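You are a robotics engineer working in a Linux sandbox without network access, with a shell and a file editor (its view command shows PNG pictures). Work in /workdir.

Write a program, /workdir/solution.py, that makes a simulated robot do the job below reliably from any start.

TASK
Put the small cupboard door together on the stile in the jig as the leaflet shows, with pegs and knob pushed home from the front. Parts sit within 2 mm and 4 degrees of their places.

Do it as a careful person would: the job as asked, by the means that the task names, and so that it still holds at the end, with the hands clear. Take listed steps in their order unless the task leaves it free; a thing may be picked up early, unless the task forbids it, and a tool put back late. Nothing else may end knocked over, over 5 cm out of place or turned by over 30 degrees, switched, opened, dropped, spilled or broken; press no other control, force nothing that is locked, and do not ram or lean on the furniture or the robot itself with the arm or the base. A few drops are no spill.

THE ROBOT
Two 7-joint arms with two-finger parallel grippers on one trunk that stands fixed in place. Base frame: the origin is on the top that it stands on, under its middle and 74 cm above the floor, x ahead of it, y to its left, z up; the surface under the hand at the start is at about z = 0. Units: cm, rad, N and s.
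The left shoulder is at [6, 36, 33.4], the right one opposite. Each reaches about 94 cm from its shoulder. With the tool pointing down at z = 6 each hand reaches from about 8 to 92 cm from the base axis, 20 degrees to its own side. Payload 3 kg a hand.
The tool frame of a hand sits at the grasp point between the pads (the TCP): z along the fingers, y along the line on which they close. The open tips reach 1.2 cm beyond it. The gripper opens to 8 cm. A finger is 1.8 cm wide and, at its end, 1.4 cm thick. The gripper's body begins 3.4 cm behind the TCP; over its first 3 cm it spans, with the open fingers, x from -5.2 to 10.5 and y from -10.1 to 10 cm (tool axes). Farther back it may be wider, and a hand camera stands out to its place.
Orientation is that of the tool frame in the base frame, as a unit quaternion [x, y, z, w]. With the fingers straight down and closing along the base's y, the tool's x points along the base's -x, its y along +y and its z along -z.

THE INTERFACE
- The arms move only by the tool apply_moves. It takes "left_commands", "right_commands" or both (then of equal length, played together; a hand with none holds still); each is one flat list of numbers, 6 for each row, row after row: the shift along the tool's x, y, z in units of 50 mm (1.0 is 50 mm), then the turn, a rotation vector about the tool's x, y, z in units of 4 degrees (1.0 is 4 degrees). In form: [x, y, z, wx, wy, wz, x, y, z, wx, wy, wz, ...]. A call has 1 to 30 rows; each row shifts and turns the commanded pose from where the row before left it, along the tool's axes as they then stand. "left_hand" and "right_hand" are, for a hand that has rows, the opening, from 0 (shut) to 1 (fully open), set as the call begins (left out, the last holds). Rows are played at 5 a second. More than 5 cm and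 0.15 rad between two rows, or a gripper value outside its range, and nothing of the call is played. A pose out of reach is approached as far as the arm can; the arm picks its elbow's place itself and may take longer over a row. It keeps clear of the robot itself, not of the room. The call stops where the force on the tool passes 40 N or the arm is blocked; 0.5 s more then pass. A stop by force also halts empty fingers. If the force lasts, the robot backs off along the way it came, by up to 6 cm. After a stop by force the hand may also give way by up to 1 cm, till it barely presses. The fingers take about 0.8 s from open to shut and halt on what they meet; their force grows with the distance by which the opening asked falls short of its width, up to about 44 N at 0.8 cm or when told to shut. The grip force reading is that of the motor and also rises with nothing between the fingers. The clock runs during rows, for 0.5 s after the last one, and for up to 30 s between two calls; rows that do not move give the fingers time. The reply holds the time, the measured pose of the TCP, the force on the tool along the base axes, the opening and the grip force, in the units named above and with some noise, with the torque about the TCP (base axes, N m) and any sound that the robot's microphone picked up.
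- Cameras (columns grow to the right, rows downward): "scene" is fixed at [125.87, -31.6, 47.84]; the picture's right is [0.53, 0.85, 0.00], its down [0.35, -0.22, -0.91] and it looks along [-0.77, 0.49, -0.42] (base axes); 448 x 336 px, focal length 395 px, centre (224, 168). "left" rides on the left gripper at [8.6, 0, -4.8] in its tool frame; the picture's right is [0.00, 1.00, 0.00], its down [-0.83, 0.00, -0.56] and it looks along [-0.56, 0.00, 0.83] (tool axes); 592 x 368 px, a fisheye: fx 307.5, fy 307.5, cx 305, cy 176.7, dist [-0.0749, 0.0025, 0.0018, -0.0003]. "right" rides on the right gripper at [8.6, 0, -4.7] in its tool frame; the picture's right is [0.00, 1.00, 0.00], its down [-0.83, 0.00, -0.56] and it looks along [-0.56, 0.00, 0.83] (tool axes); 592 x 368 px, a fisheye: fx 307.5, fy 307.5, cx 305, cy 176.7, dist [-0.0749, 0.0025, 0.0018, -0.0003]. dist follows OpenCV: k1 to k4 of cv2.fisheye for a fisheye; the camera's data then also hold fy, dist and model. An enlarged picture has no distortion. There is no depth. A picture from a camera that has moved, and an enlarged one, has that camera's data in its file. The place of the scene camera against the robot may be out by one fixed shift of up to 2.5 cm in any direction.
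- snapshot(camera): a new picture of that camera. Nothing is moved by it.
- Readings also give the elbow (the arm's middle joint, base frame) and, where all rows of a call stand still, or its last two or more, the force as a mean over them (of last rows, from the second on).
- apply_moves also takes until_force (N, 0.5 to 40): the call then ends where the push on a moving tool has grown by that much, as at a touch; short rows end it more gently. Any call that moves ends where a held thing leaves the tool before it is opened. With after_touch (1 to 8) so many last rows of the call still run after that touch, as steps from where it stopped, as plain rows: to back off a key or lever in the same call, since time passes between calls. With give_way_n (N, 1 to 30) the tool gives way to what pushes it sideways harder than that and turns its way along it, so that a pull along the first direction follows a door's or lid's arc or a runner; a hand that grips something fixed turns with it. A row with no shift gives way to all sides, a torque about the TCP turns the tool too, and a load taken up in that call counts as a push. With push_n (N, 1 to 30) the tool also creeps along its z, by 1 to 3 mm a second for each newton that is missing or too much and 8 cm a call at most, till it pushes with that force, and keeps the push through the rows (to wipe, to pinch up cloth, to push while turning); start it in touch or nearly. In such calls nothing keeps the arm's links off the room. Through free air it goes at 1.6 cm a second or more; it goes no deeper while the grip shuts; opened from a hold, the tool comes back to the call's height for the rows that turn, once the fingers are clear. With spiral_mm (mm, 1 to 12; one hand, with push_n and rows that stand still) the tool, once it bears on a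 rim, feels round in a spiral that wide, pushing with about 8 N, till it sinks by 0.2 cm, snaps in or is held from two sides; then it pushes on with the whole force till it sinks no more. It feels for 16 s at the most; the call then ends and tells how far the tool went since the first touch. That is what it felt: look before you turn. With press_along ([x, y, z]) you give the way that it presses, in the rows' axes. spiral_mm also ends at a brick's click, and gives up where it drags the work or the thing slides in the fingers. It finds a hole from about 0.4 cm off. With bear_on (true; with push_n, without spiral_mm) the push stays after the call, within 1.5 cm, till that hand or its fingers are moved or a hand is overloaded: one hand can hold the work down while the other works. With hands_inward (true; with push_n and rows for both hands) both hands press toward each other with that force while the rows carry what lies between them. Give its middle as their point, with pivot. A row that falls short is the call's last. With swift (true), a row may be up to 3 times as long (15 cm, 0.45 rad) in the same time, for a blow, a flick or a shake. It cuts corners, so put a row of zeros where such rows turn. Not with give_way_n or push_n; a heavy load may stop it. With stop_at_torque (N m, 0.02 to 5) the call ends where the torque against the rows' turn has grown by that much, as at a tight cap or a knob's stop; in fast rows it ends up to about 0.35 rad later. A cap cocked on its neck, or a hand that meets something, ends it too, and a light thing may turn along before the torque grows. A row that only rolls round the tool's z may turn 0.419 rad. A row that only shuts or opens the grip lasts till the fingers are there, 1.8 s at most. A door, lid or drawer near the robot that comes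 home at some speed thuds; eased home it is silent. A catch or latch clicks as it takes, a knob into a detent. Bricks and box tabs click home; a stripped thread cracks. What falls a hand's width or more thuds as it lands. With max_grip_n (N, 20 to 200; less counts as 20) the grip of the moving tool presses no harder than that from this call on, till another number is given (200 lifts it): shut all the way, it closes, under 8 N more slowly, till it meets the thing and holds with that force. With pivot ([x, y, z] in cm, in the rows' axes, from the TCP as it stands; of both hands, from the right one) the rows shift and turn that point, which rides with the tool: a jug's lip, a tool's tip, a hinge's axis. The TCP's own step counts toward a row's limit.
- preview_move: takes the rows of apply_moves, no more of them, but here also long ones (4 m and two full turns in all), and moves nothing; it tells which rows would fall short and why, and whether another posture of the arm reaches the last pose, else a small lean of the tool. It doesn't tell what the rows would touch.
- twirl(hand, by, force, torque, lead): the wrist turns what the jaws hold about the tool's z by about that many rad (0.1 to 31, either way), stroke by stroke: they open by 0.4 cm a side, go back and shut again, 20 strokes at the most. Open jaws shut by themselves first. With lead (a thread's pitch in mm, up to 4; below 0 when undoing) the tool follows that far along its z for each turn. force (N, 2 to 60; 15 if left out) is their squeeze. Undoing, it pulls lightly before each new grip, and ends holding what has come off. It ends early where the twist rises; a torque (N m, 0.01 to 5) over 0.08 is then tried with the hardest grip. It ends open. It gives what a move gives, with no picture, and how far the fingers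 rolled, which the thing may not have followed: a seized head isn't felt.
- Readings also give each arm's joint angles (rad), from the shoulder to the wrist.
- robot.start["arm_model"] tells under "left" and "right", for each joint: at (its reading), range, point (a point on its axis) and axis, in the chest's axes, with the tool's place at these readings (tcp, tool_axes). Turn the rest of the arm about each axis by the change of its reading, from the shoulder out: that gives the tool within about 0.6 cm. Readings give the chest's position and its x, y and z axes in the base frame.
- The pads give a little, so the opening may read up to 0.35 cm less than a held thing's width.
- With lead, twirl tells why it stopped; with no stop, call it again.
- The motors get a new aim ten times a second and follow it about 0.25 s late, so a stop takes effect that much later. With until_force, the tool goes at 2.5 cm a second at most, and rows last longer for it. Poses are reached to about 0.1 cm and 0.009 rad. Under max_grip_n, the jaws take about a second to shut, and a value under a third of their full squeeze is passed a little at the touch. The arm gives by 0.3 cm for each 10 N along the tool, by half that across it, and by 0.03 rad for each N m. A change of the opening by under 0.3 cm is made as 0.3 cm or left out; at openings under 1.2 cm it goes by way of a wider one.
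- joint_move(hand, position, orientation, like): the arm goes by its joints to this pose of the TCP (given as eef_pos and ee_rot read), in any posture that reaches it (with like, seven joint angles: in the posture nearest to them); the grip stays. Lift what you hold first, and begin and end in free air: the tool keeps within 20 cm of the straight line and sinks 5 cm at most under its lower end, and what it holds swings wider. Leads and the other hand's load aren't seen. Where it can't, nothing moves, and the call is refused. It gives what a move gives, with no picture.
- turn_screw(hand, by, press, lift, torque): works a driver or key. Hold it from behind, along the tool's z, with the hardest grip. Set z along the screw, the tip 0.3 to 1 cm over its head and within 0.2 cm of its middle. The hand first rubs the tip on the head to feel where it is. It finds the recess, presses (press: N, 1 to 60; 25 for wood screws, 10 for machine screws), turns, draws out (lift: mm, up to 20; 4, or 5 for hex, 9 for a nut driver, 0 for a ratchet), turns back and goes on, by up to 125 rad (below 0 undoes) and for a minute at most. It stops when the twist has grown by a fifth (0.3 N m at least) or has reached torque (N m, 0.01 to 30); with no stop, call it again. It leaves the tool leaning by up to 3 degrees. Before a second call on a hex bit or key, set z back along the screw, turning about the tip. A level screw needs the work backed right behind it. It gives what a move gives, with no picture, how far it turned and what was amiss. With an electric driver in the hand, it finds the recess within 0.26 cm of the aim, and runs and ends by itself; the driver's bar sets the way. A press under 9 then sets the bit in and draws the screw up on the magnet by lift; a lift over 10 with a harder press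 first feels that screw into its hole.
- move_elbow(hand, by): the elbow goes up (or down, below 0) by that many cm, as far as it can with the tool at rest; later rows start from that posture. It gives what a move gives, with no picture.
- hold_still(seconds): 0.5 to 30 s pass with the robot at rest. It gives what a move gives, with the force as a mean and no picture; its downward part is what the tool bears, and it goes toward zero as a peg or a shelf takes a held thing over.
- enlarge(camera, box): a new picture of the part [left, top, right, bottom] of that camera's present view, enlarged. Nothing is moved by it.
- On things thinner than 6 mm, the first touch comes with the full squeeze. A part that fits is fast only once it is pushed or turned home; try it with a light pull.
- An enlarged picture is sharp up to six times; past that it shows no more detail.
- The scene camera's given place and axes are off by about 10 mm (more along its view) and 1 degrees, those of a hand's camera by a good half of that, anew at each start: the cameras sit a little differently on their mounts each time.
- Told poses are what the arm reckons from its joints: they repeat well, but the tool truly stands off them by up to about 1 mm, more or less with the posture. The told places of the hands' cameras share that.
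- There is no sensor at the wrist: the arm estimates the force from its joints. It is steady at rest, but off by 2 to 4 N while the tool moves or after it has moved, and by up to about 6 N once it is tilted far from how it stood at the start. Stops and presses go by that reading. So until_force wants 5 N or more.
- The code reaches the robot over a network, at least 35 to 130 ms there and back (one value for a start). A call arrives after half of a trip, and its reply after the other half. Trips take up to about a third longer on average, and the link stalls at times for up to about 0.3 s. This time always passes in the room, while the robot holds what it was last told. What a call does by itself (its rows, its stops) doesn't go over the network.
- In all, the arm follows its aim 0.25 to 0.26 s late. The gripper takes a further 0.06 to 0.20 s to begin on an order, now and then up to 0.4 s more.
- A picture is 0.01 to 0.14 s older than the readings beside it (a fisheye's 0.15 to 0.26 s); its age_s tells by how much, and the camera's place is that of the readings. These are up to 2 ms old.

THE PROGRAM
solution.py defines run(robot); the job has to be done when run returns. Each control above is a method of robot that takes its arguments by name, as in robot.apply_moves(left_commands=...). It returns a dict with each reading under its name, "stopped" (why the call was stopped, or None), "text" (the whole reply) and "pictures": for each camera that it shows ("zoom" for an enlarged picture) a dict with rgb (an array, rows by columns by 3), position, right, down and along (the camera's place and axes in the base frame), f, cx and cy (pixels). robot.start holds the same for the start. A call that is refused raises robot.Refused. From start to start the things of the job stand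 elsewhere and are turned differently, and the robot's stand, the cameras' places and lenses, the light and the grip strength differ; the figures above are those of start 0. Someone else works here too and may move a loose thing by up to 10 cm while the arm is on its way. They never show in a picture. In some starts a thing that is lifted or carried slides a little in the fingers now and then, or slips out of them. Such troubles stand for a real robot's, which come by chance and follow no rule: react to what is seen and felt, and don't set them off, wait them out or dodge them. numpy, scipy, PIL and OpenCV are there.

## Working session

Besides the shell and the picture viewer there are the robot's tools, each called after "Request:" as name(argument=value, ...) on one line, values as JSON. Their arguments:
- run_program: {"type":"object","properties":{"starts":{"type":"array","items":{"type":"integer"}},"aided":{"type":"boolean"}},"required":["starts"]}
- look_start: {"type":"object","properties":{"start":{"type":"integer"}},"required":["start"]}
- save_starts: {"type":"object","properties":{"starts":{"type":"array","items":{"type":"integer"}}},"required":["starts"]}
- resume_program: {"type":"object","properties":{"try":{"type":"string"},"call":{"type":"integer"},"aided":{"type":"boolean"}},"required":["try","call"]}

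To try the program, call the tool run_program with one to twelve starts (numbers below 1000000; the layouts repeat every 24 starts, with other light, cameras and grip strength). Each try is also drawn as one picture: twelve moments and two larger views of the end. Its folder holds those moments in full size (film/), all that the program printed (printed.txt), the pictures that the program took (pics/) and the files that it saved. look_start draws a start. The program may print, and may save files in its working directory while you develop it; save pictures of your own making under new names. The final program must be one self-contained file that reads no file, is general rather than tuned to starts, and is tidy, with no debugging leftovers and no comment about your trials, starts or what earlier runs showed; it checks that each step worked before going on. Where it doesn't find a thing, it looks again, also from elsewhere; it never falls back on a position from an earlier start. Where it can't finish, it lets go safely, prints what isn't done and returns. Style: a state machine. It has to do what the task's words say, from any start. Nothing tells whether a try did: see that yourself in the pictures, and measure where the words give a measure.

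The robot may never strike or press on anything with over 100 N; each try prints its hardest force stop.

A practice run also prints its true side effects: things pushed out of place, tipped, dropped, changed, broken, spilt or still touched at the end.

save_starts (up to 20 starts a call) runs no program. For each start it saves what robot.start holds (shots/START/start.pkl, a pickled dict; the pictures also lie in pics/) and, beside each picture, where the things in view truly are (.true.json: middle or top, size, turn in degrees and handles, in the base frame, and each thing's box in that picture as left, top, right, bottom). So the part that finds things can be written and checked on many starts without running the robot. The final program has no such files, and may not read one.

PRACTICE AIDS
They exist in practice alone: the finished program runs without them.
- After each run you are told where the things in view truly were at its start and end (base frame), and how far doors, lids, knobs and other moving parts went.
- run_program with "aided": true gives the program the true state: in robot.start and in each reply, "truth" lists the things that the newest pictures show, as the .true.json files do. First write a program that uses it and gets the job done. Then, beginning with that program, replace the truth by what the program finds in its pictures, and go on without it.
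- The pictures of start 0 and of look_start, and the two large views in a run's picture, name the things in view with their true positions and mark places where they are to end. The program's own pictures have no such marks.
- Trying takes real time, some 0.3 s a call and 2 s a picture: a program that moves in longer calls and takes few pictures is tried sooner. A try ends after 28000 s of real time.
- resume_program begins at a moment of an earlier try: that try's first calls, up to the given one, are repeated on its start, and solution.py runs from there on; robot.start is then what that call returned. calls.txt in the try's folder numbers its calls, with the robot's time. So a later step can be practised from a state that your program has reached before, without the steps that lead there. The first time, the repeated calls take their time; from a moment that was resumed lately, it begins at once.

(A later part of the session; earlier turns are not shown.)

```bash
cd /workdir && cat src/f_find.py | sed -n '/^def seek/,/^def /p' | head -50; cat dev/t47.py; cat dev/t46.py
```

```text
def seek(views, body, pivot, spread, slack, around, rng):
    """Search round the body's pose, so far in the pivot's frame, and fit it where its edges match best.

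    Returns the share of its edge points that lie on an edge.
    """
    start, screens, probes = body.pose, boxes_of(set(around) | {body}), []
    for view in views:
        points, normals = view.outline(body, screens, 80)
        if len(points) > 10:
            directions = np.round(np.arctan2(normals[:, 1], normals[:, 0]) / (math.pi / 4)).astype(int) % 4
            probes.append((view, points, directions, edge_maps(view, 0.15 * view.f / norm(body.middle - view.eye))))

    def score(steps):
        poses, total = pivot @ twist(steps) @ inv(pivot) @ start, np.zeros(len(steps))
        for view, points, directions, maps in probes:
            pixels, seen = view.project(points @ poses[:, :3, :3].transpose(0, 2, 1) + poses[:, None, :3, 3])
            column, row = (np.where(seen[..., None], pixels, 0) + 0.5).astype(int).transpose(2, 0, 1)
            total += np.where(seen, maps[directions, row, column], 0.35).mean(axis=1)
        return total

    trials = []
    for wide in (0, 0.4, 1, 1):
        step = np.zeros(6)
        if wide:
            step, _ = climb(score, wide * rng.uniform(-1, 1, (2500, 6)) * spread, 0.1 * np.array(spread), rng, 5)
        body.pose = pivot @ twist(step) @ inv(pivot) @ start
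        share, count = fit(views, {body: (pivot, slack)}, around, reach=(0.3, 0.15, 0.08), count=150)[body]
        trials.append((share * min(1, count / 40), body.pose))
        if trials[-1][0] > 0.82:
            break
    share, body.pose = max(trials, key=lambda trial: trial[0])
    log("seek", body.kind, [round(t[0], 2) for t in trials], untwist(inv(pivot) @ body.pose @ inv(start) @ pivot))  # DBG
    return share


def find_board(views, rng, near=None):
exec(open('/workdir/dev/lib.py').read())
job=load_ck('/workdir/runs/029_start14/ck/0777.pkl'); b=job.bench; rig=job.rig; b.reset()
p=b.loose('knob')[0]; p.grips=Part.KINDS["knob"][1]; print(p.place)
obstacles=rig.all_but(p)
for g in p.grips[1:]:
    picks=p.pose@g.tools
    print(fingers(g.width+.8).gaps(picks,obstacles),HAND.grown(.25).gaps(picks,obstacles),fingers(g.width + .8).gaps(g.tools, p.shape.boxes))
lay=choose(rig,p,job.resting_places(p),-LIFT*Z,sure=False); print('lay',lay and (lay.cost,lay.hold.width), len(job.resting_places(p)))
exec(open('/workdir/dev/lib.py').read())
job=load_ck('/workdir/runs/027_start14/ck/0521.pkl'); b=job.bench; rig=job.rig; b.reset()
for p in b.loose('peg'):
    p.place=rolled(p.place,Z); p.grips=Part.KINDS["peg"][1]; hs=holds_for(rig,p,False); print(np.round(p.place[:3,3],2),np.round(p.place[:3,1],2),len(hs))
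    obstacles=rig.all_but(p); g=p.grips[0]; picks=p.pose@g.tools
    for gap in (3.5,2.1):
        r=fingers(gap).gaps(picks,obstacles); h=HAND.grown(.25).gaps(picks,obstacles)
        print(gap,(r>0.12).sum(),(h>0.12).sum(),((r>0.12)&(h>0.12)).sum(), np.sort(np.minimum(r,h))[-5:])
    print(sorted(set(round(math.degrees(math.asin(h.tool[1,2]))) for h in hs)))
    for s in b.steps[4][1:]:
        pl=job.plan_for(p,s); print(s.place[:3,3], pl and pl.cost)
    lay=choose(rig,p,job.resting_places(p),-LIFT*Z,sure=False); print('lay',lay and (lay.cost,lay.hold.width), len(job.resting_places(p)))
```

```bash
cd /workdir && grep -n "sure" src/*.py | cut -c1-170; grep -n "setbacks\|SETBACKS\|resting_places" src/*.py dev/*.py | cut -c1-150
```

```text
src/f_find.py:153:        """How sure the pictures are of wood at each point (0 to 1), if so many proofs are enough."""
src/f_find.py:171:        """The connected parts of the hull within so far from a point, as lists of points, the surest first."""
src/g_grips.py:12:    Grips that are not sure, being shallow or skewed, only serve to lay a part elsewhere or to hand it over.
src/g_grips.py:15:    def __init__(self, shape, width, rows, sure=True):
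src/g_grips.py:19:        self.width, self.sure, self.tools, self.costs = width, sure, held[keep], costs[keep]
src/g_grips.py:45:        Grips(RAIL, width, [row[:2] for row in skewed + tenon if row[2] == width], sure=False) for width in (2.0, 3.2)]
src/g_grips.py:63:    return [Grips(PANEL, 1.3, rows((0, 180), (3, 3.6))), Grips(PANEL, 1.3, rows((90, 270), (2, 2.6)), sure=False),
src/g_grips.py:64:            Grips(PANEL, 7.9, overhand(X, Y, (-3.5, -2, 2, 3.5), (-30, -15, 0, 15, 30), 0.4), sure=False)]
src/g_grips.py:71:            Grips(KNOB_STILE, 2.0, overhand(Y, Z, spots, tilts, 0.6), sure=False),
src/g_grips.py:72:            Grips(KNOB_STILE, 3.2, overhand(Z, Y, spots, tilts, 0.65), sure=False)]
src/g_grips.py:88:    return [Grips(shape, width, costed), Grips(shape, width, across, sure=False),
src/g_grips.py:89:            Grips(shape, SHANK - head, endwise, sure=False)]
src/g_grips.py:124:Hold = collections.namedtuple("Hold", "cost width gap tool sure")
src/g_grips.py:162:def holds_for(rig, part, sure):
src/g_grips.py:169:        left = np.full(len(grips.costs), grips.sure or not sure)
src/g_grips.py:179:                    holds.append(Hold(cost, grips.width, gap, grips.tools[k], grips.sure))
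src/g_grips.py:184:def choose(rig, part, targets, arrival, liking=None, sure=True):
src/g_grips.py:190:    holds = [part.base.hold._replace(tool=inv(part.place))] if held else holds_for(rig, part, sure)
src/g_grips.py:227:    """For each of the part's sure grips, how far it keeps from a hand that holds the part at the given pose."""
src/g_grips.py:239:    plan = choose(rig, part, [moved(part.pose, LIFT * Z)], -Z, liking, sure=False)
src/g_grips.py:244:    """A plan for the other hand to take the held part over in the air, with a sure grip; or None.
src/i_bench.py:338:    def measure(self, arm, views, focus, earlier=()):
src/i_bench.py:343:        part, slack = arm.load, IN_HAND if arm.hold.sure else ASKEW
src/i_bench.py:354:        log("measure", part.kind, round(held, 2), "door", round(overall(shares.values()), 2), "hand", untwist(part.place @ arm.hold.tool), len(earlier)
src/i_bench.py:355:        keep(views, self.bodies, "measure")  # DBG
src/j_job.py:150:        if self.part.kind in RELAYED and (not (again and self.part.base.hold.sure) or self.tries >= 4):
src/j_job.py:184:            lay = choose(self.rig, self.part, self.resting_places(self.part), -LIFT * Z, sure=False)
src/j_job.py:186:            if self.part.kind in RELAYED + ("rail",) and not (lay and lay.hold.sure):
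src/j_job.py:239:        if abs(arm.gap + 0.08 - hold.width) > (0.25 if hold.sure else 0.45) or arm.squeeze < HOLDING:
src/j_job.py:247:        log("=====", self.slot.name if self.slot else "lay " + part.kind, arm.name, round(self.plan.cost, 1), hold.sure, "x", F[:3, 0], "z", F[:3, 2], "a
src/j_job.py:292:        bench.measure(arm, bench.look(arm, around(part)), bench.board.pose @ target)
src/j_job.py:308:            arm.hold = arm.hold._replace(width=arm.gap, sure=False)
src/j_job.py:316:        """Measure the held part against its place. Gives the new views."""
src/j_job.py:322:        held, door = bench.measure(arm, views, shift(*slot.mouth), earlier)
src/j_job.py:377:        slot.plan = self.plan._replace(hold=arm.hold) if arm.hold.sure else self.plan
src/j_job.py:12:SETBACKS = 14        # so many may come between one part going home and the next; a miss counts half
src/j_job.py:22:        self.state, self.setbacks, self.tries, self.checks = State.SURVEY, 0, 0, 0
src/j_job.py:33:                self.trouble, self.setbacks = trouble, self.setbacks + (1 if self.state is State.INSERT else 2)
src/j_job.py:36:                              else State.RECOVER if self.setbacks <= SETBACKS else State.GIVE_UP)
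src/j_job.py:161:    def resting_places(self, part):
src/j_job.py:173:        return choose(self.rig, part, self.resting_places(part), -LIFT * Z) or choose(self.rig, part, [back], -LIFT * Z)
src/j_job.py:184:            lay = choose(self.rig, self.part, self.resting_places(self.part), -LIFT * Z, sure=False)
src/j_job.py:414:        slot.done, self.setbacks = True, 0
dev/e2.py:162:'''SETBACKS = 14 ''','''RELAYED = ("stile", "panel")     # the kinds that are large enough to go from hand to hand
dev/e2.py:163:SETBACKS = 14 ''',
dev/p2.py:320:"SETBACKS = 10        # so many may come between one part going home and the next","SETBACKS = 14        # so many may come between one 
dev/p2.py:321:"self.trouble, self.setbacks = trouble, self.setbacks + 1","self.trouble, self.setbacks = trouble, self.setbacks + (1 if self.state is S
dev/solution_019.py:2025:SETBACKS = 14        # so many may come between one part going home and the next; a miss counts half
dev/solution_019.py:2035:        self.state, self.setbacks, self.tries, self.checks = State.SURVEY, 0, 0, 0
dev/solution_019.py:2046:                self.trouble, self.setbacks = trouble, self.setbacks + (1 if self.state is State.INSERT else 2)
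dev/solution_019.py:2048:                              else State.RECOVER if self.setbacks <= SETBACKS else State.GIVE_UP)
dev/solution_019.py:2152:        self.slot, self.plan = None, choose(self.rig, self.part, self.resting_places(self.part), -LIFT * Z)
dev/solution_019.py:2157:    def resting_places(self, part):
dev/solution_019.py:2175:            lay = choose(self.rig, self.part, self.resting_places(self.part), -LIFT * Z, sure=False)
dev/solution_019.py:2377:        slot.done, self.setbacks = True, 0
dev/solution_019.py:2481:                    self.plan = choose(rig, part, self.resting_places(part), -LIFT * Z)
dev/t46.py:12:    lay=choose(rig,p,job.resting_places(p),-LIFT*Z,sure=False); print('lay',lay and (lay.cost,lay.hold.width), len(job.resting_places(p)
dev/t47.py:8:lay=choose(rig,p,job.resting_places(p),-LIFT*Z,sure=False); print('lay',lay and (lay.cost,lay.hold.width), len(job.resting_places(p)))
dev/t50.py:6:tg=job.resting_places(part); print(len(tg))
```

```bash
cd /workdir; wc -l src/*.py; cat dev/build.sh; cat src/j_job.py
```

```text
   156 src/a_geom.py
   210 src/b_shapes.py
   127 src/c_models.py
   242 src/d_vision.py
   332 src/e_robot.py
   232 src/f_find.py
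   344 src/g_grips.py
   125 src/h_door.py
   412 src/i_bench.py
   562 src/j_job.py
  2742 total
#!/bin/sh
# usage: build.sh [extra files appended before the recorder]; "final" builds without the recorder
cd /workdir
if [ "$1" = final ]; then cat src/*.py | grep -v '# DBG' > solution.py; else cat src/*.py "$@" dev/rec.py > solution.py; fi
python3 -m py_compile solution.py && wc -l solution.py


# ----------------------------------------------------------------------------
# The job
# ----------------------------------------------------------------------------
State = enum.Enum("State", "SURVEY SEARCH SORT CHOOSE SLIDE TAKE HAND_OVER LAY_DOWN INSERT VERIFY PRESS "
                           "CHECK RECOVER GIVE_UP FINISH END")
HOME = 0.12          # a part that stands out by less than this is home
TOLERANCE = 0.19     # and by less than this, once more pushing brings nothing
HOLDING = 8          # the least squeeze (N) of fingers that hold something
RELAYED = ("stile", "panel")     # the kinds that are large enough to go from hand to hand
SETBACKS = 14        # so many may come between one part going home and the next; a miss counts half


class Job:
    """The state machine. Each state is the method of its name, which returns the next state."""

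    def __init__(self, robot):
        self.rig = Rig(robot)
        self.bench = Bench(self.rig)
        self.slot = self.part = self.plan = self.helper = self.trouble = None
        self.state, self.setbacks, self.tries, self.checks = State.SURVEY, 0, 0, 0

    def run(self):
        while self.state is not State.END:
            log("---", self.state.name) if self.state.name not in "CHOOSE TAKE INSERT VERIFY" else None  # DBG
            checkpoint(self) if self.state.name in "CHOOSE CHECK" else None  # DBG
            try:
                self.state = getattr(self, self.state.name.lower())()
            except Exception as trouble:
                log(__import__('traceback').format_exc()) if not isinstance(trouble, Trouble) else None  # DBG
                log("!!! trouble in", self.state.name, trouble)  # DBG
                self.trouble, self.setbacks = trouble, self.setbacks + (1 if self.state is State.INSERT else 2)
                self.rig.unseen = Boxes()
                self.state = (State.FINISH if self.state is State.GIVE_UP
                              else State.RECOVER if self.setbacks <= SETBACKS else State.GIVE_UP)

    # -- finding -------------------------------------------------------------
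    def survey(self):
        if not self.bench.survey():
            raise Trouble("the board does not show clearly")
        return State.CHOOSE

    def search(self):
        """Look for what is lost. A rail that lies on something unknown is first taken off it."""
        bench = self.bench
        near = bench.lost[0].near
        cover = next((rail for rail in bench.loose("rail") if rail.bottom > DECK + 1), None)
        if cover and near is None:
            bench.lost[0].near = cover.middle
            self.rig.unseen = Boxes.span(both(10, cover.middle[0]), both(10, cover.middle[1]), (0, cover.bottom))
            return self.make_room([cover])
        bench.reset()
        bench.search(carry(bench.home, self.rig.rng.uniform((-35, -15, 0), (25, 20, 0))) if near is None else near)
        if bench.lost:
            bench.lost[0].near = None
            bench.survey()
        if bench.lost:
            raise Trouble(f"a {bench.lost[0].kind} is not to be found")
        return State.CHOOSE

    def sort(self):
        """Tell the middle rail from the end rails, and their grooved sides, by looking at the sides."""
        bench = self.bench
        rails = [b for b in bench.bodies if b.kind == "rail"]
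        for rail, side in itertools.product(bench.loose("rail"), (-1, 1)):
            if sort_rails(rails)[2] < 1.9 and abs(rail.grooves[int(side > 0)]) < 0.7 and not bench.read_side(rail, side):
                bench.lose(rail, rail.middle)
                bench.views = []
                return State.SEARCH
        if bench.views:
            bench.calibrate()
        middle, ends, lead = sort_rails(rails)
        log("lead", lead)  # DBG
        if lead < 0.7:
            doubtful = min(bench.loose("rail"), key=lambda rail: np.abs(rail.grooves).sum() + rail.moves / 2)
            doubtful.grooves /= 2
            return self.make_room([doubtful])
        middle.shape = MIDDLE_RAIL
        for rail, side in ends.items():
            rail.shape = END_RAIL
            if side == 0:
                rail.place, rail.grooves = rail.place @ turn(Z, math.pi), rail.grooves[::-1]
        return State.CHOOSE

    # -- planning ------------------------------------------------------------
    def plan_for(self, part, slot):
        def liking(tools, targets):
            """A hand is better whose camera looks down, at the leading end, and into the place."""
            tips = np.einsum("nba,nb->na", tools[:, :3, :3], targets[:, :3, 3] + slot.lead * slot.way - tools[:, :3, 3])
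            sight = unit(carry(inv(CAMERA_MOUNT), tips))
            into = np.einsum("nab,nb->na", (tools @ CAMERA_MOUNT)[:, :3, :3], sight) @ slot.way
            return (3 * np.maximum(np.arccos(sight[:, 2]) - 0.4, 0) + 5 * np.maximum(0.5 - into, 0)
                    + 10 * np.maximum(into - 0.9, 0) * slot.is_pin + 2 * (tools[:, 2, 0] > 0.5))

        place = moved(slot.pose, -slot.is_pin * (0.9 if part.base in self.rig.arms else 0.3) * slot.way)
        return choose(self.rig, part, [place @ t for t in slot.turns], (slot.depth + 3.5) * slot.way, liking)

    def errands(self):
        """The best order for what comes next, as slot, part and plan; all rails are thought through together."""
        bench = self.bench
        step = next(step for step in bench.steps if not all(slot.part for slot in step))
        slots = [slot for slot in step if not slot.part]
        parts = [p for p in bench.loose(step[0].kind) if (p.shape is MIDDLE_RAIL) == (step[0].name == "middle rail")]
        orders = []
        for slot, part in itertools.product(slots if step[0].kind == "rail" else slots[:1], parts):
            orders.append([(slot, part, self.plan_for(part, slot))])
            if part.kind == "rail" and len(bench.loose("rail")) > 1:
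                before = part.place
                slot.part, part.base, part.place = part, bench.hinge, slot.place
                orders[-1] += self.errands()
                slot.part, part.base, part.place = None, bench.board, before
        return min(orders, key=lambda order: sum(plan.cost if plan else 100 - k for k, (_, _, plan) in enumerate(order)))

    def choose(self):
        bench = self.bench
        if not (bench.found and bench.track()):
            return State.SURVEY
        if any(arm.load for arm in self.rig.arms):
            return self.carry_on()
        self.tries = 0
        if bench.lost:
            return State.SEARCH
        if any(rail.shape is RAIL for rail in bench.loose("rail")):
            return State.SORT
        self.slot = next((slot for slot in bench.slots if slot.part and not slot.done), None)
        if self.slot:
            return State.VERIFY
        if all(slot.done for slot in bench.slots):
            return State.CHECK
        errands = self.errands()
        awkward = [part for _, part, plan in errands if plan is None]
        if awkward and awkward[0].kind in RELAYED:
            self.slot, self.part, _ = errands[0]
            self.plan = choose_lift(self.rig, self.part)
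            if self.plan:
                return State.TAKE
        if awkward:
            try:
                return self.make_room(awkward if awkward[0].kind == "rail" else bench.loose(awkward[0].kind))
            except Trouble:
                if errands[0][2] is None:
                    raise
        self.slot, self.part, self.plan = errands[0]
        return State.TAKE

    def carry_on(self):
        """With a part in the hand: try its place again, or get a fresh grip by the other hand or by laying it down."""
        again, lay = self.slot and self.plan_for(self.part, self.slot), None
        if self.part.kind in RELAYED and (not (again and self.part.base.hold.sure) or self.tries >= 4):
            self.plan = choose_relay(self.rig, self.part.base)
            if self.plan:
                return State.HAND_OVER
        if not again or self.tries >= 4:
            lay = self.plan_to_lay(self.part)
        if not (again or lay):
            raise Trouble(f"no place to lay the {self.part.kind} down")
        self.slot, self.plan = (None, lay) if lay else (self.slot, again)
        return State.LAY_DOWN if lay else State.INSERT

    def resting_places(self, part):
        bench = self.bench
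        if part.kind == "rail":
            return [spot @ t for spot in free_spots(self.rig, bench.board, part) for t in HALF_TURNS]
        taken = [b.middle for b in bench.loose() if b is not part or part.kind != "stile"]
        racks = [bench.board.pose @ place for place in RACKS[part.kind]]
        turns = next(slot.turns for slot in bench.slots if slot.kind == part.kind)
        return [rack @ t for rack in racks if all(norm(rack[:3, 3] - m) > 2.5 for m in taken) for t in turns]

    def plan_to_lay(self, part):
        """A plan to lay the held part down; if it has slid too far for that, to put it back as it was taken."""
        back = self.bench.board.pose @ part.rest @ part.base.hold.tool @ part.place
        return choose(self.rig, part, self.resting_places(part), -LIFT * Z) or choose(self.rig, part, [back], -LIFT * Z)

    def make_room(self, parts):
        """Plan to lay or slide one of the parts, or else a rail next to one, to where it is easy to take."""
        bench = self.bench
        neighbours = [rail for rail in bench.loose("rail") if rail not in parts
                      and any(rail.boxes.gaps(np.eye(4)[None], part.boxes)[0] < 3 for part in parts)]
        self.slot = None
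        for self.part in sorted(parts + neighbours, key=lambda part: part.moves // 2):
            if self.part.moves >= 6:
                continue
            lay = choose(self.rig, self.part, self.resting_places(self.part), -LIFT * Z, sure=False)
            slide = None
            if self.part.kind in RELAYED + ("rail",) and not (lay and lay.hold.sure):
                slide = choose_slide(self.rig, bench.board, self.part)
            if lay or slide:
                self.plan = slide or lay
                self.part.moves += 1
                return State.SLIDE if slide else State.TAKE
        raise Trouble(f"no hand can get at the {parts[0].kind}")

    # -- handling ------------------------------------------------------------
    def approach(self, arm, part, q, gap):
        """Bring the hand before the part and look at it once more. Tells whether it is there."""
        rig = self.rig
        rig.jaws(arm, gap)
        rig.bring(arm, q)
        before = part.pose
        if not self.bench.refit(part, arm):
            self.bench.lose(part, part.middle)
            return False
        far, angle = apart(before, part.pose)
        return far < 0.8 and (angle < 0.12 or part.is_pin)

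    def slide(self):
        """Press on a lying part with both fingertips and draw it along."""
        rig, part, plan, arm = self.rig, self.part, self.plan, self.plan.arm
        log("=====", "slide", arm.name, untwist(part.place), untwist(inv(self.bench.board.pose) @ plan.target))  # DBG
        if not self.approach(arm, part, plan.q, PRESS_GAP):
            return State.CHOOSE
        touch = part.pose @ plan.tool
        rig.settle(arm, moved(touch, 0.8 * Z))
        if rig.glide(arm, moved(touch, -0.7 * Z), 0.2, until_force=5) or abs(arm.middle[2] - touch[2, 3]) > 0.5:
            raise Trouble(f"the fingertips did not meet the {part.kind}'s top")
        grip = inv(part.pose) @ arm.pose
        rig.glide(arm, moved(arm.pose, -0.25 * Z), 0.15)
        log("pressing", arm.force)  # DBG
        rig.glide(arm, moved(plan.target @ grip, -0.25 * Z), 0.5, until_force=16)
        log("slid", arm.force)  # DBG
        reached = arm.pose @ inv(grip)
        part.pose = moved(reached, (part.middle[2] - reached[2, 3]) * Z)
        rig.glide(arm, moved(arm.pose, 1.5 * Z))
        arm.aim = arm.pose
        rig.glide(arm, arm.pose @ shift(z=-BACK))
        if not self.bench.refit(part, arm, 3.0, 0.5):
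            self.bench.lose(part, part.middle)
        return State.CHOOSE

    def grasp(self, arm, part, hold, before):
        """Go from so far before the grip to it, and shut the fingers on the part."""
        rig, way_in = self.rig, part.pose @ hold.tool @ straddling(hold.width)
        rig.settle(arm, moved(way_in[0], before))
        if not all(rig.glide(arm, goal, 0.5, until_force=9) for goal in way_in):
            raise Trouble(f"the hand met something on its way to the {part.kind}")
        rig.jaws(arm, 0)
        log("shut", arm.gap, hold.width, arm.force, arm.squeeze)  # DBG
        if abs(arm.gap + 0.08 - hold.width) > (0.25 if hold.sure else 0.45) or arm.squeeze < HOLDING:
            raise Trouble(f"the fingers missed the {part.kind}")
        part.base, part.place = arm, inv(hold.tool)
        arm.load, arm.hold = part, hold

    def take(self):
        rig, part, arm, hold = self.rig, self.part, self.plan.arm, self.plan.hold
        F = inv(self.bench.board.pose) @ (part.pose if self.plan.target is None else self.plan.target) @ hold.tool  # DBG
        log("=====", self.slot.name if self.slot else "lay " + part.kind, arm.name, round(self.plan.cost, 1), hold.sure, "x", F[:3, 0], "z", F[:3, 2], "at", F[:3, 3])  # DBG
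        try:
            if not self.approach(arm, part, self.plan.q_pick, hold.gap):
                return State.CHOOSE
            part.rest = part.place
            self.grasp(arm, part, hold, -3.5 * (part.pose @ hold.tool)[:3, 2])
        except Trouble:
            part.failures.append((arm, hold.tool))
            raise
        if not rig.glide(arm, moved(arm.pose, LIFT * Z), 1.0):
            raise Trouble(f"the {part.kind} did not come up")
        return State.CHOOSE if self.plan.target is None else State.INSERT if self.slot else State.LAY_DOWN

    def hand_over(self):
        """Hold the part out in the air, and take it over with the other hand."""
        rig, part, plan, taker, giver = self.rig, self.part, self.plan, self.plan.arm, self.part.base
        rig.jaws(taker, plan.hold.gap)
        rig.bring(giver, plan.q_place)
        self.feel_load(giver)
        if not self.bench.see_held(giver, [giver, None]):
            raise Trouble(f"the {part.kind} does not show in the hand")
        grip = part.pose @ plan.hold.tool
        rig.travel(taker, taker.chain.solve(grip @ shift(z=-BACK), plan.q_pick)[0][0])
        if not self.bench.see_held(giver, [taker, giver]):
            raise Trouble(f"the {part.kind} does not show between the hands")
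        self.grasp(taker, part, plan.hold, -3.5 * (part.pose @ plan.hold.tool)[:3, 2])
        self.let_go(giver, taker)
        rig.park(giver)
        self.tries = 0
        return State.CHOOSE

    def let_go(self, arm, base):
        """Ease off any push, open the fingers and draw the hand back."""
        if apart(arm.aim, arm.pose)[0] > 0.15:
            self.rig.glide(arm, arm.pose, 0.3)
        self.rig.jaws(arm, arm.gap + 0.9)
        arm.load.ride(base)
        arm.load = None
        self.rig.glide(arm, arm.aim @ shift(z=-BACK))

    def lay_down(self):
        rig, bench, part, arm, target = self.rig, self.bench, self.part, self.plan.arm, self.plan.target
        rig.bring(arm, self.plan.q_place)
        self.feel_load(arm)
        target = inv(bench.board.pose) @ target
        bench.measure(arm, bench.look(arm, around(part)), bench.board.pose @ target)
        goal = bench.board.pose @ target @ inv(part.place)
        rig.settle(arm, moved(goal, (3.2 if part.kind == "panel" else 1.2) * Z))
        rig.glide(arm, moved(goal, -0.4 * Z), 0.3, until_force=6)
        if abs(arm.middle[2] - goal[2, 3]) > 0.6 and self.tries < 6:
            raise Trouble(f"the {part.kind} did not come to rest")
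        self.let_go(arm, bench.board)
        part.place = target
        if not bench.refit(part, arm, 1.5, 0.3):
            bench.lose(part, part.middle)
        return State.CHOOSE

    def feel_load(self, arm):
        if arm.gap < 0.3 or arm.squeeze < HOLDING:
            raise Trouble(f"the {self.part.kind} left the fingers")
        if abs(arm.gap - arm.hold.width) > 0.5:
            arm.hold = arm.hold._replace(width=arm.gap, sure=False)

    def tool_for(self, ahead):
        """The tool's pose with the held part so far before its place."""
        slot, part = self.slot, self.part
        return moved(slot.nearest(part.pose, slot.pose), -ahead * slot.way) @ inv(part.place)

    def gauge(self, arm, earlier=()):
        """Measure the held part against its place. Gives the new views."""
        slot, part, bench = self.slot, self.part, self.bench
        self.feel_load(arm)
        window = CORNERS * slot.window @ bench.hinge.pose[:3, :3].T
        tip = part.middle + min(slot.lead, (slot.mouth - part.middle) @ slot.way) * slot.way
        views = bench.look(arm, np.vstack([tip + window, slot.mouth + window]), self.helper)
        held, door = bench.measure(arm, views, shift(*slot.mouth), earlier)
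        if door < 0.6:
            bench.found = self.tries < 1
            raise Trouble("the door is not where it was")
        if held < 0.45:
            raise Trouble(f"the {part.kind} does not show in the hand")
        return views

    def left_to_go(self, arm):
        return (self.tool_for(0)[:3, 3] - arm.middle) @ self.slot.way

    def push(self, arm, aim, force, step=0.3):
        """Push the held part on till so much is left or the force is reached. Gives what is left."""
        way = self.slot.way
        self.rig.glide(arm, moved(arm.aim, (self.tool_for(aim) - arm.aim)[:3, 3] @ way * way), step, until_force=force)
        self.feel_load(arm)
        left = self.left_to_go(arm)
        log("pushed", force, "left", round(left, 3), arm.force @ self.bench.hinge.pose[:3, :3], (arm.middle - self.tool_for(left)[:3, 3]) @ self.bench.hinge.pose[:3, :3])  # DBG
        return left

    def feel_in(self, arm):
        """Let the held part, which bears on a rim, feel round for its way in."""
        reply = self.rig.play(arm, np.zeros((3, 6)), push_n=10, spiral_mm=3.5,
                              press_along=(self.slot.way @ arm.pose[:3, :3]).tolist())
        log("spiral", reply["text"].split("\n")[-1][:200])  # DBG

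    def enter(self, arm):
        """Push the held part in gently, and see that it has truly entered. Gives what is left."""
        slot, part = self.slot, self.part
        enough = 0.3 if part.kind == "panel" else 1.26 if slot.is_pin else slot.depth - 0.45
        aim, force = 0.8 if slot.is_pin else -0.4, 7 if slot.pinched else 10
        left = self.push(arm, aim, force)
        if left > enough and self.tries and not slot.pinched:
            self.feel_in(arm)
            left = self.push(arm, aim, force)
        if left < enough:
            held = part.place
            self.gauge(arm)
            left = self.left_to_go(arm)
            off, angle = apart(self.tool_for(left) @ part.place, part.pose)
            log("entered", round(left, 2), round(off, 2), round(angle, 3))  # DBG
            part.place = held if slot.is_pin else part.place
            if left < enough + 0.15 and off < 1.0 and angle < 0.4:
                return left
        raise Trouble(f"the {part.kind} does not go in")

    def drive_home(self, arm, left):
        """Push harder on the held part, which has entered, and let go of it."""
        slot, part = self.slot, self.part
        for force, aim in slot.pushes:
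            if left > max(1.5 * aim, 0.08):
                left = self.push(arm, aim, force, 0.15)
        if left > (1.4 if slot.is_pin else 0.4):
            raise Trouble(f"the {part.kind} does not go home")
        slot.part, part.slot = part, slot
        slot.plan = self.plan._replace(hold=arm.hold) if arm.hold.sure else self.plan
        self.let_go(arm, self.bench.hinge)
        return State.PRESS if slot.is_pin else State.VERIFY

    def insert(self):
        rig, bench, slot, arm = self.rig, self.bench, self.slot, self.plan.arm
        self.feel_load(arm)
        if apart(arm.pose, self.tool_for(slot.depth + 2))[0] > 1:
            rig.bring(arm, self.plan.q_place)
        bench.reset()
        rig.settle(arm, moved(self.tool_for(slot.depth + 2), bench.hinge.pose[:3, :3] @ slot.aside))
        self.feel_load(arm)
        way_in = [self.tool_for(ahead) for ahead in np.linspace(slot.depth + 0.6, 0, 4)]
        self.helper = bench.post_helper(arm, slot, way_in + [way_in[-1] @ shift(z=-BACK)])
        views = self.gauge(arm)
        if room_along(HAND + fingers(arm.gap), self.tool_for(0.9 * slot.is_pin)[None], rig.all_but(self.part),
                      -slot.depth * slot.way)[0] < -0.1:
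            raise Trouble(f"the {self.part.kind} has slid too far in the fingers")
        rig.settle(arm, self.tool_for(slot.depth + 0.7))
        self.gauge(arm, views)
        rig.settle(arm, self.tool_for(slot.depth + 0.4))
        if slot.kind == "panel" and self.push(arm, slot.depth - 2.0, 10) > slot.depth - 1.7:
            raise Trouble("the panel does not pass between the tenons")
        return self.drive_home(arm, self.enter(arm))

    def verify(self):
        slot, bench = self.slot, self.bench
        if not bench.track():
            return State.SURVEY
        out = bench.inspect(slot)
        if out is None and slot.is_pin and slot.presses < 3:
            return State.PRESS
        if out is None:
            bench.lose(slot.part, slot.part.middle)
            raise Trouble(f"the {slot.name} is not in its place")
        if out > (HOME if slot.presses < 2 else TOLERANCE):
            return State.PRESS
        slot.done, self.setbacks = True, 0
        return State.CHOOSE

    def press(self):
        """Bring home a part that stands out: pinch or poke a pin, take hold of any other and push again."""
        rig, slot, part = self.rig, self.slot, self.slot.part
        slot.presses += 1
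        if slot.presses > 5:
            self.trouble = Trouble(f"the {slot.name} does not go home")
            return State.GIVE_UP
        if slot.is_pin:
            if not self.bench.track():
                return State.SURVEY
            (self.pinch_home if slot.pinched else self.poke_home)(-part.shape.edges[:, 0, 1].min())
            part.pose = slot.nearest(part.pose, slot.pose)
            return State.VERIFY
        self.part, self.plan = part, slot.plan
        arm, hold = self.plan.arm, self.plan.hold
        rig.jaws(arm, hold.width + 0.9)
        rig.bring(arm, self.plan.q_place)
        if self.bench.standing_out(slot, self.bench.look(arm, around(part, 2.0))) is None:
            return State.VERIFY
        target = inv(self.bench.home) @ self.plan.target
        part.pose = moved(self.bench.board.pose @ target, part.middle - (self.bench.board.pose @ target)[:3, 3])
        self.grasp(arm, part, hold, -3 * slot.way)
        slot.part = part.slot = None
        return self.drive_home(arm, slot.depth)

    def reach_pin(self, tools, costs, gap):
        """Bring a hand to the best of the tool poses, which are given against the slot's place. Gives the arm."""
        rig, slot, tools = self.rig, self.slot, np.array(tools)
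        poses, plans = slot.pose @ tools, []
        backs = -BACK * poses[:, :3, 2]
        free = room_along(HAND.grown(0.25) + fingers(gap), poses, rig.all_but(slot.part), backs) > 0.05
        for arm in rig.arms:
            q, awkward = postures_along(rig, arm, poses, [backs], rig.all_but(arm))
            plans += zip(np.where(free, costs + awkward, np.inf), itertools.repeat(arm), q, tools)
        cost, arm, q, tool = min(plans, key=lambda plan: plan[0])
        if not np.isfinite(cost):
            raise Trouble(f"no hand reaches the {slot.name}")
        rig.jaws(arm, gap)
        rig.bring(arm, q)
        if self.bench.align(self.bench.look(arm, carry(slot.pose, CORNERS * [5, 4, 3])), slot.pose) < 0.45:
            raise Trouble("the door does not show clearly")
        rig.settle(arm, slot.pose @ tool @ shift(z=-4))
        if not rig.glide(arm, slot.pose @ tool, 0.5, until_force=9):
            raise Trouble(f"the hand met something at the {slot.name}")
        return arm

    def pinch_home(self, head):
        """Squeeze a pin, whose head is so long, and its stile together."""
        rig, slot, width = self.rig, self.slot, head + 2.0
        over = shift(0, 2 - width / 2, 0) @ turn(X, math.pi * (slot.place[2, 2] < 0))
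        ways = grid((0, -0.3, 0.3), (-1, 1))
        arm = self.reach_pin([over @ pinch(side * Y, lean, (0, 0, 0)) for lean, side in ways], abs(ways[:, 0]), width + 3.4)
        rig.jaws(arm, 0)
        rig.read(rig.robot.hold_still(seconds=0.7))
        log("pinched", arm.name, arm.gap, width, arm.force @ self.bench.hinge.pose[:3, :3])  # DBG
        there = arm.gap > width - 0.5
        rig.jaws(arm, width + 2.0)
        rig.glide(arm, arm.aim @ shift(z=-BACK))
        if not there:
            self.bench.lose(slot.part, slot.part.middle)
            raise Trouble(f"the {slot.name} is not in its hole")

    def poke_home(self, head):
        """Push on the end of a pin, whose head is so long, with the edge of the shut fingers."""
        rig, slot = self.rig, self.slot
        ways = grid(np.array([35, 40, 45, 50, 60]) * DEG, (0, math.pi))
        tools = [shift(y=-head - 2) @ edgewise(tilt) @ turn(Z, flip) for tilt, flip in ways]
        arm = self.reach_pin(tools, abs(ways[:, 0] - 45 * DEG), 0)
        start, force = arm.aim, 1 + 7 * slot.presses
        rig.glide(arm, moved(start, (2.1 + 0.04 * force) * slot.way), 0.15, until_force=force)
        log("poked", arm.name, (arm.middle - start[:3, 3]) @ self.bench.hinge.pose[:3, :3], arm.force @ self.bench.hinge.pose[:3, :3])  # DBG
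        rig.glide(arm, start, 0.7)
        rig.glide(arm, start @ shift(z=-BACK))

    def check(self):
        """Look over the whole door once more; a part that does not show in its place is looked at closely."""
        self.checks += 1
        doubtful = self.bench.review() if self.checks < 3 else []
        for slot in doubtful:
            slot.done = False
        return State.CHOOSE if doubtful else State.FINISH

    # -- when something went wrong ---------------------------------------------
    def over_rest(self, part):
        return norm((part.middle - carry(self.bench.board.pose, part.rest[:3, 3]))[:2]) < 3

    def recover(self):
        """Find out what the hands hold, and draw them back. A part that slips as it is lifted is set down again."""
        rig, bench, slot = self.rig, self.bench, self.slot
        rig.read(rig.robot.hold_still(seconds=1.0))
        if isinstance(self.trouble, Knock):
            bench.found = False
        for arm in sorted(rig.arms, key=lambda arm: bool(arm.load)):
            part = arm.load
            if part and arm.squeeze < HOLDING:
                rig.jaws(arm, 0)
            if part and arm.gap < 0.3:
                if not self.over_rest(part):
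                    bench.lose(part, part.middle)
                part.base, part.place, arm.load = bench.board, part.rest, None
            elif part and abs(arm.gap - arm.hold.width) > 0.5 and self.over_rest(part):
                rig.glide(arm, moved(arm.pose, -LIFT * Z), 0.4, until_force=5)
                self.let_go(arm, bench.board)
                part.place = part.rest
            if arm.load:
                self.tries += 1
                if slot and apart(arm.pose, self.tool_for(slot.depth / 2))[0] < slot.depth / 2 + 1.5:
                    rig.glide(arm, moved(arm.aim, (self.left_to_go(arm) - slot.depth - 2) * slot.way), 0.6)
                elif rig.clearance(arm, arm.q, rig.shell(arm), rig.obstacles(arm))[0] < 1.5:
                    rig.glide(arm, moved(arm.pose, LIFT * Z), until_force=15)
            elif rig.clearance(arm, arm.q, rig.shell(arm), rig.obstacles(arm))[0] < 1.5:
                rig.jaws(arm, max(arm.gap + 0.9, arm.hold.width + 0.9 if part else 0))
                rig.glide(arm, arm.pose @ shift(z=-BACK), until_force=15)
        for arm in rig.arms:
            if not arm.load:
                with contextlib.suppress(Trouble):
                    rig.park(arm)
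        return State.CHOOSE

    def give_up(self):
        """Put down what a hand still holds."""
        rig, part, self.slot = self.rig, self.part, None
        for arm in rig.arms:
            if arm.load:
                with contextlib.suppress(Trouble, rig.robot.Refused):
                    self.plan = self.plan_to_lay(part)
                    if self.plan:
                        self.lay_down()
            if arm.load:
                rig.glide(arm, moved(arm.pose, -arm.middle[2] * Z), 0.5, until_force=6)
                self.let_go(arm, self.bench.board)
        return State.FINISH

    def finish(self):
        for arm in self.rig.arms:
            with contextlib.suppress(Trouble, self.rig.robot.Refused):
                self.rig.park(arm)
        undone = [slot.name for slot in self.bench.slots if not slot.done]
        print(f"Not done: {', '.join(undone)} ({self.trouble})" if undone else "The door is together.")
        return State.END


def run(robot):
    (restored(robot) if robot.start["time"] > 1 else Job(robot)).run()  # DBG
    return  # DBG
    Job(robot).run()
```

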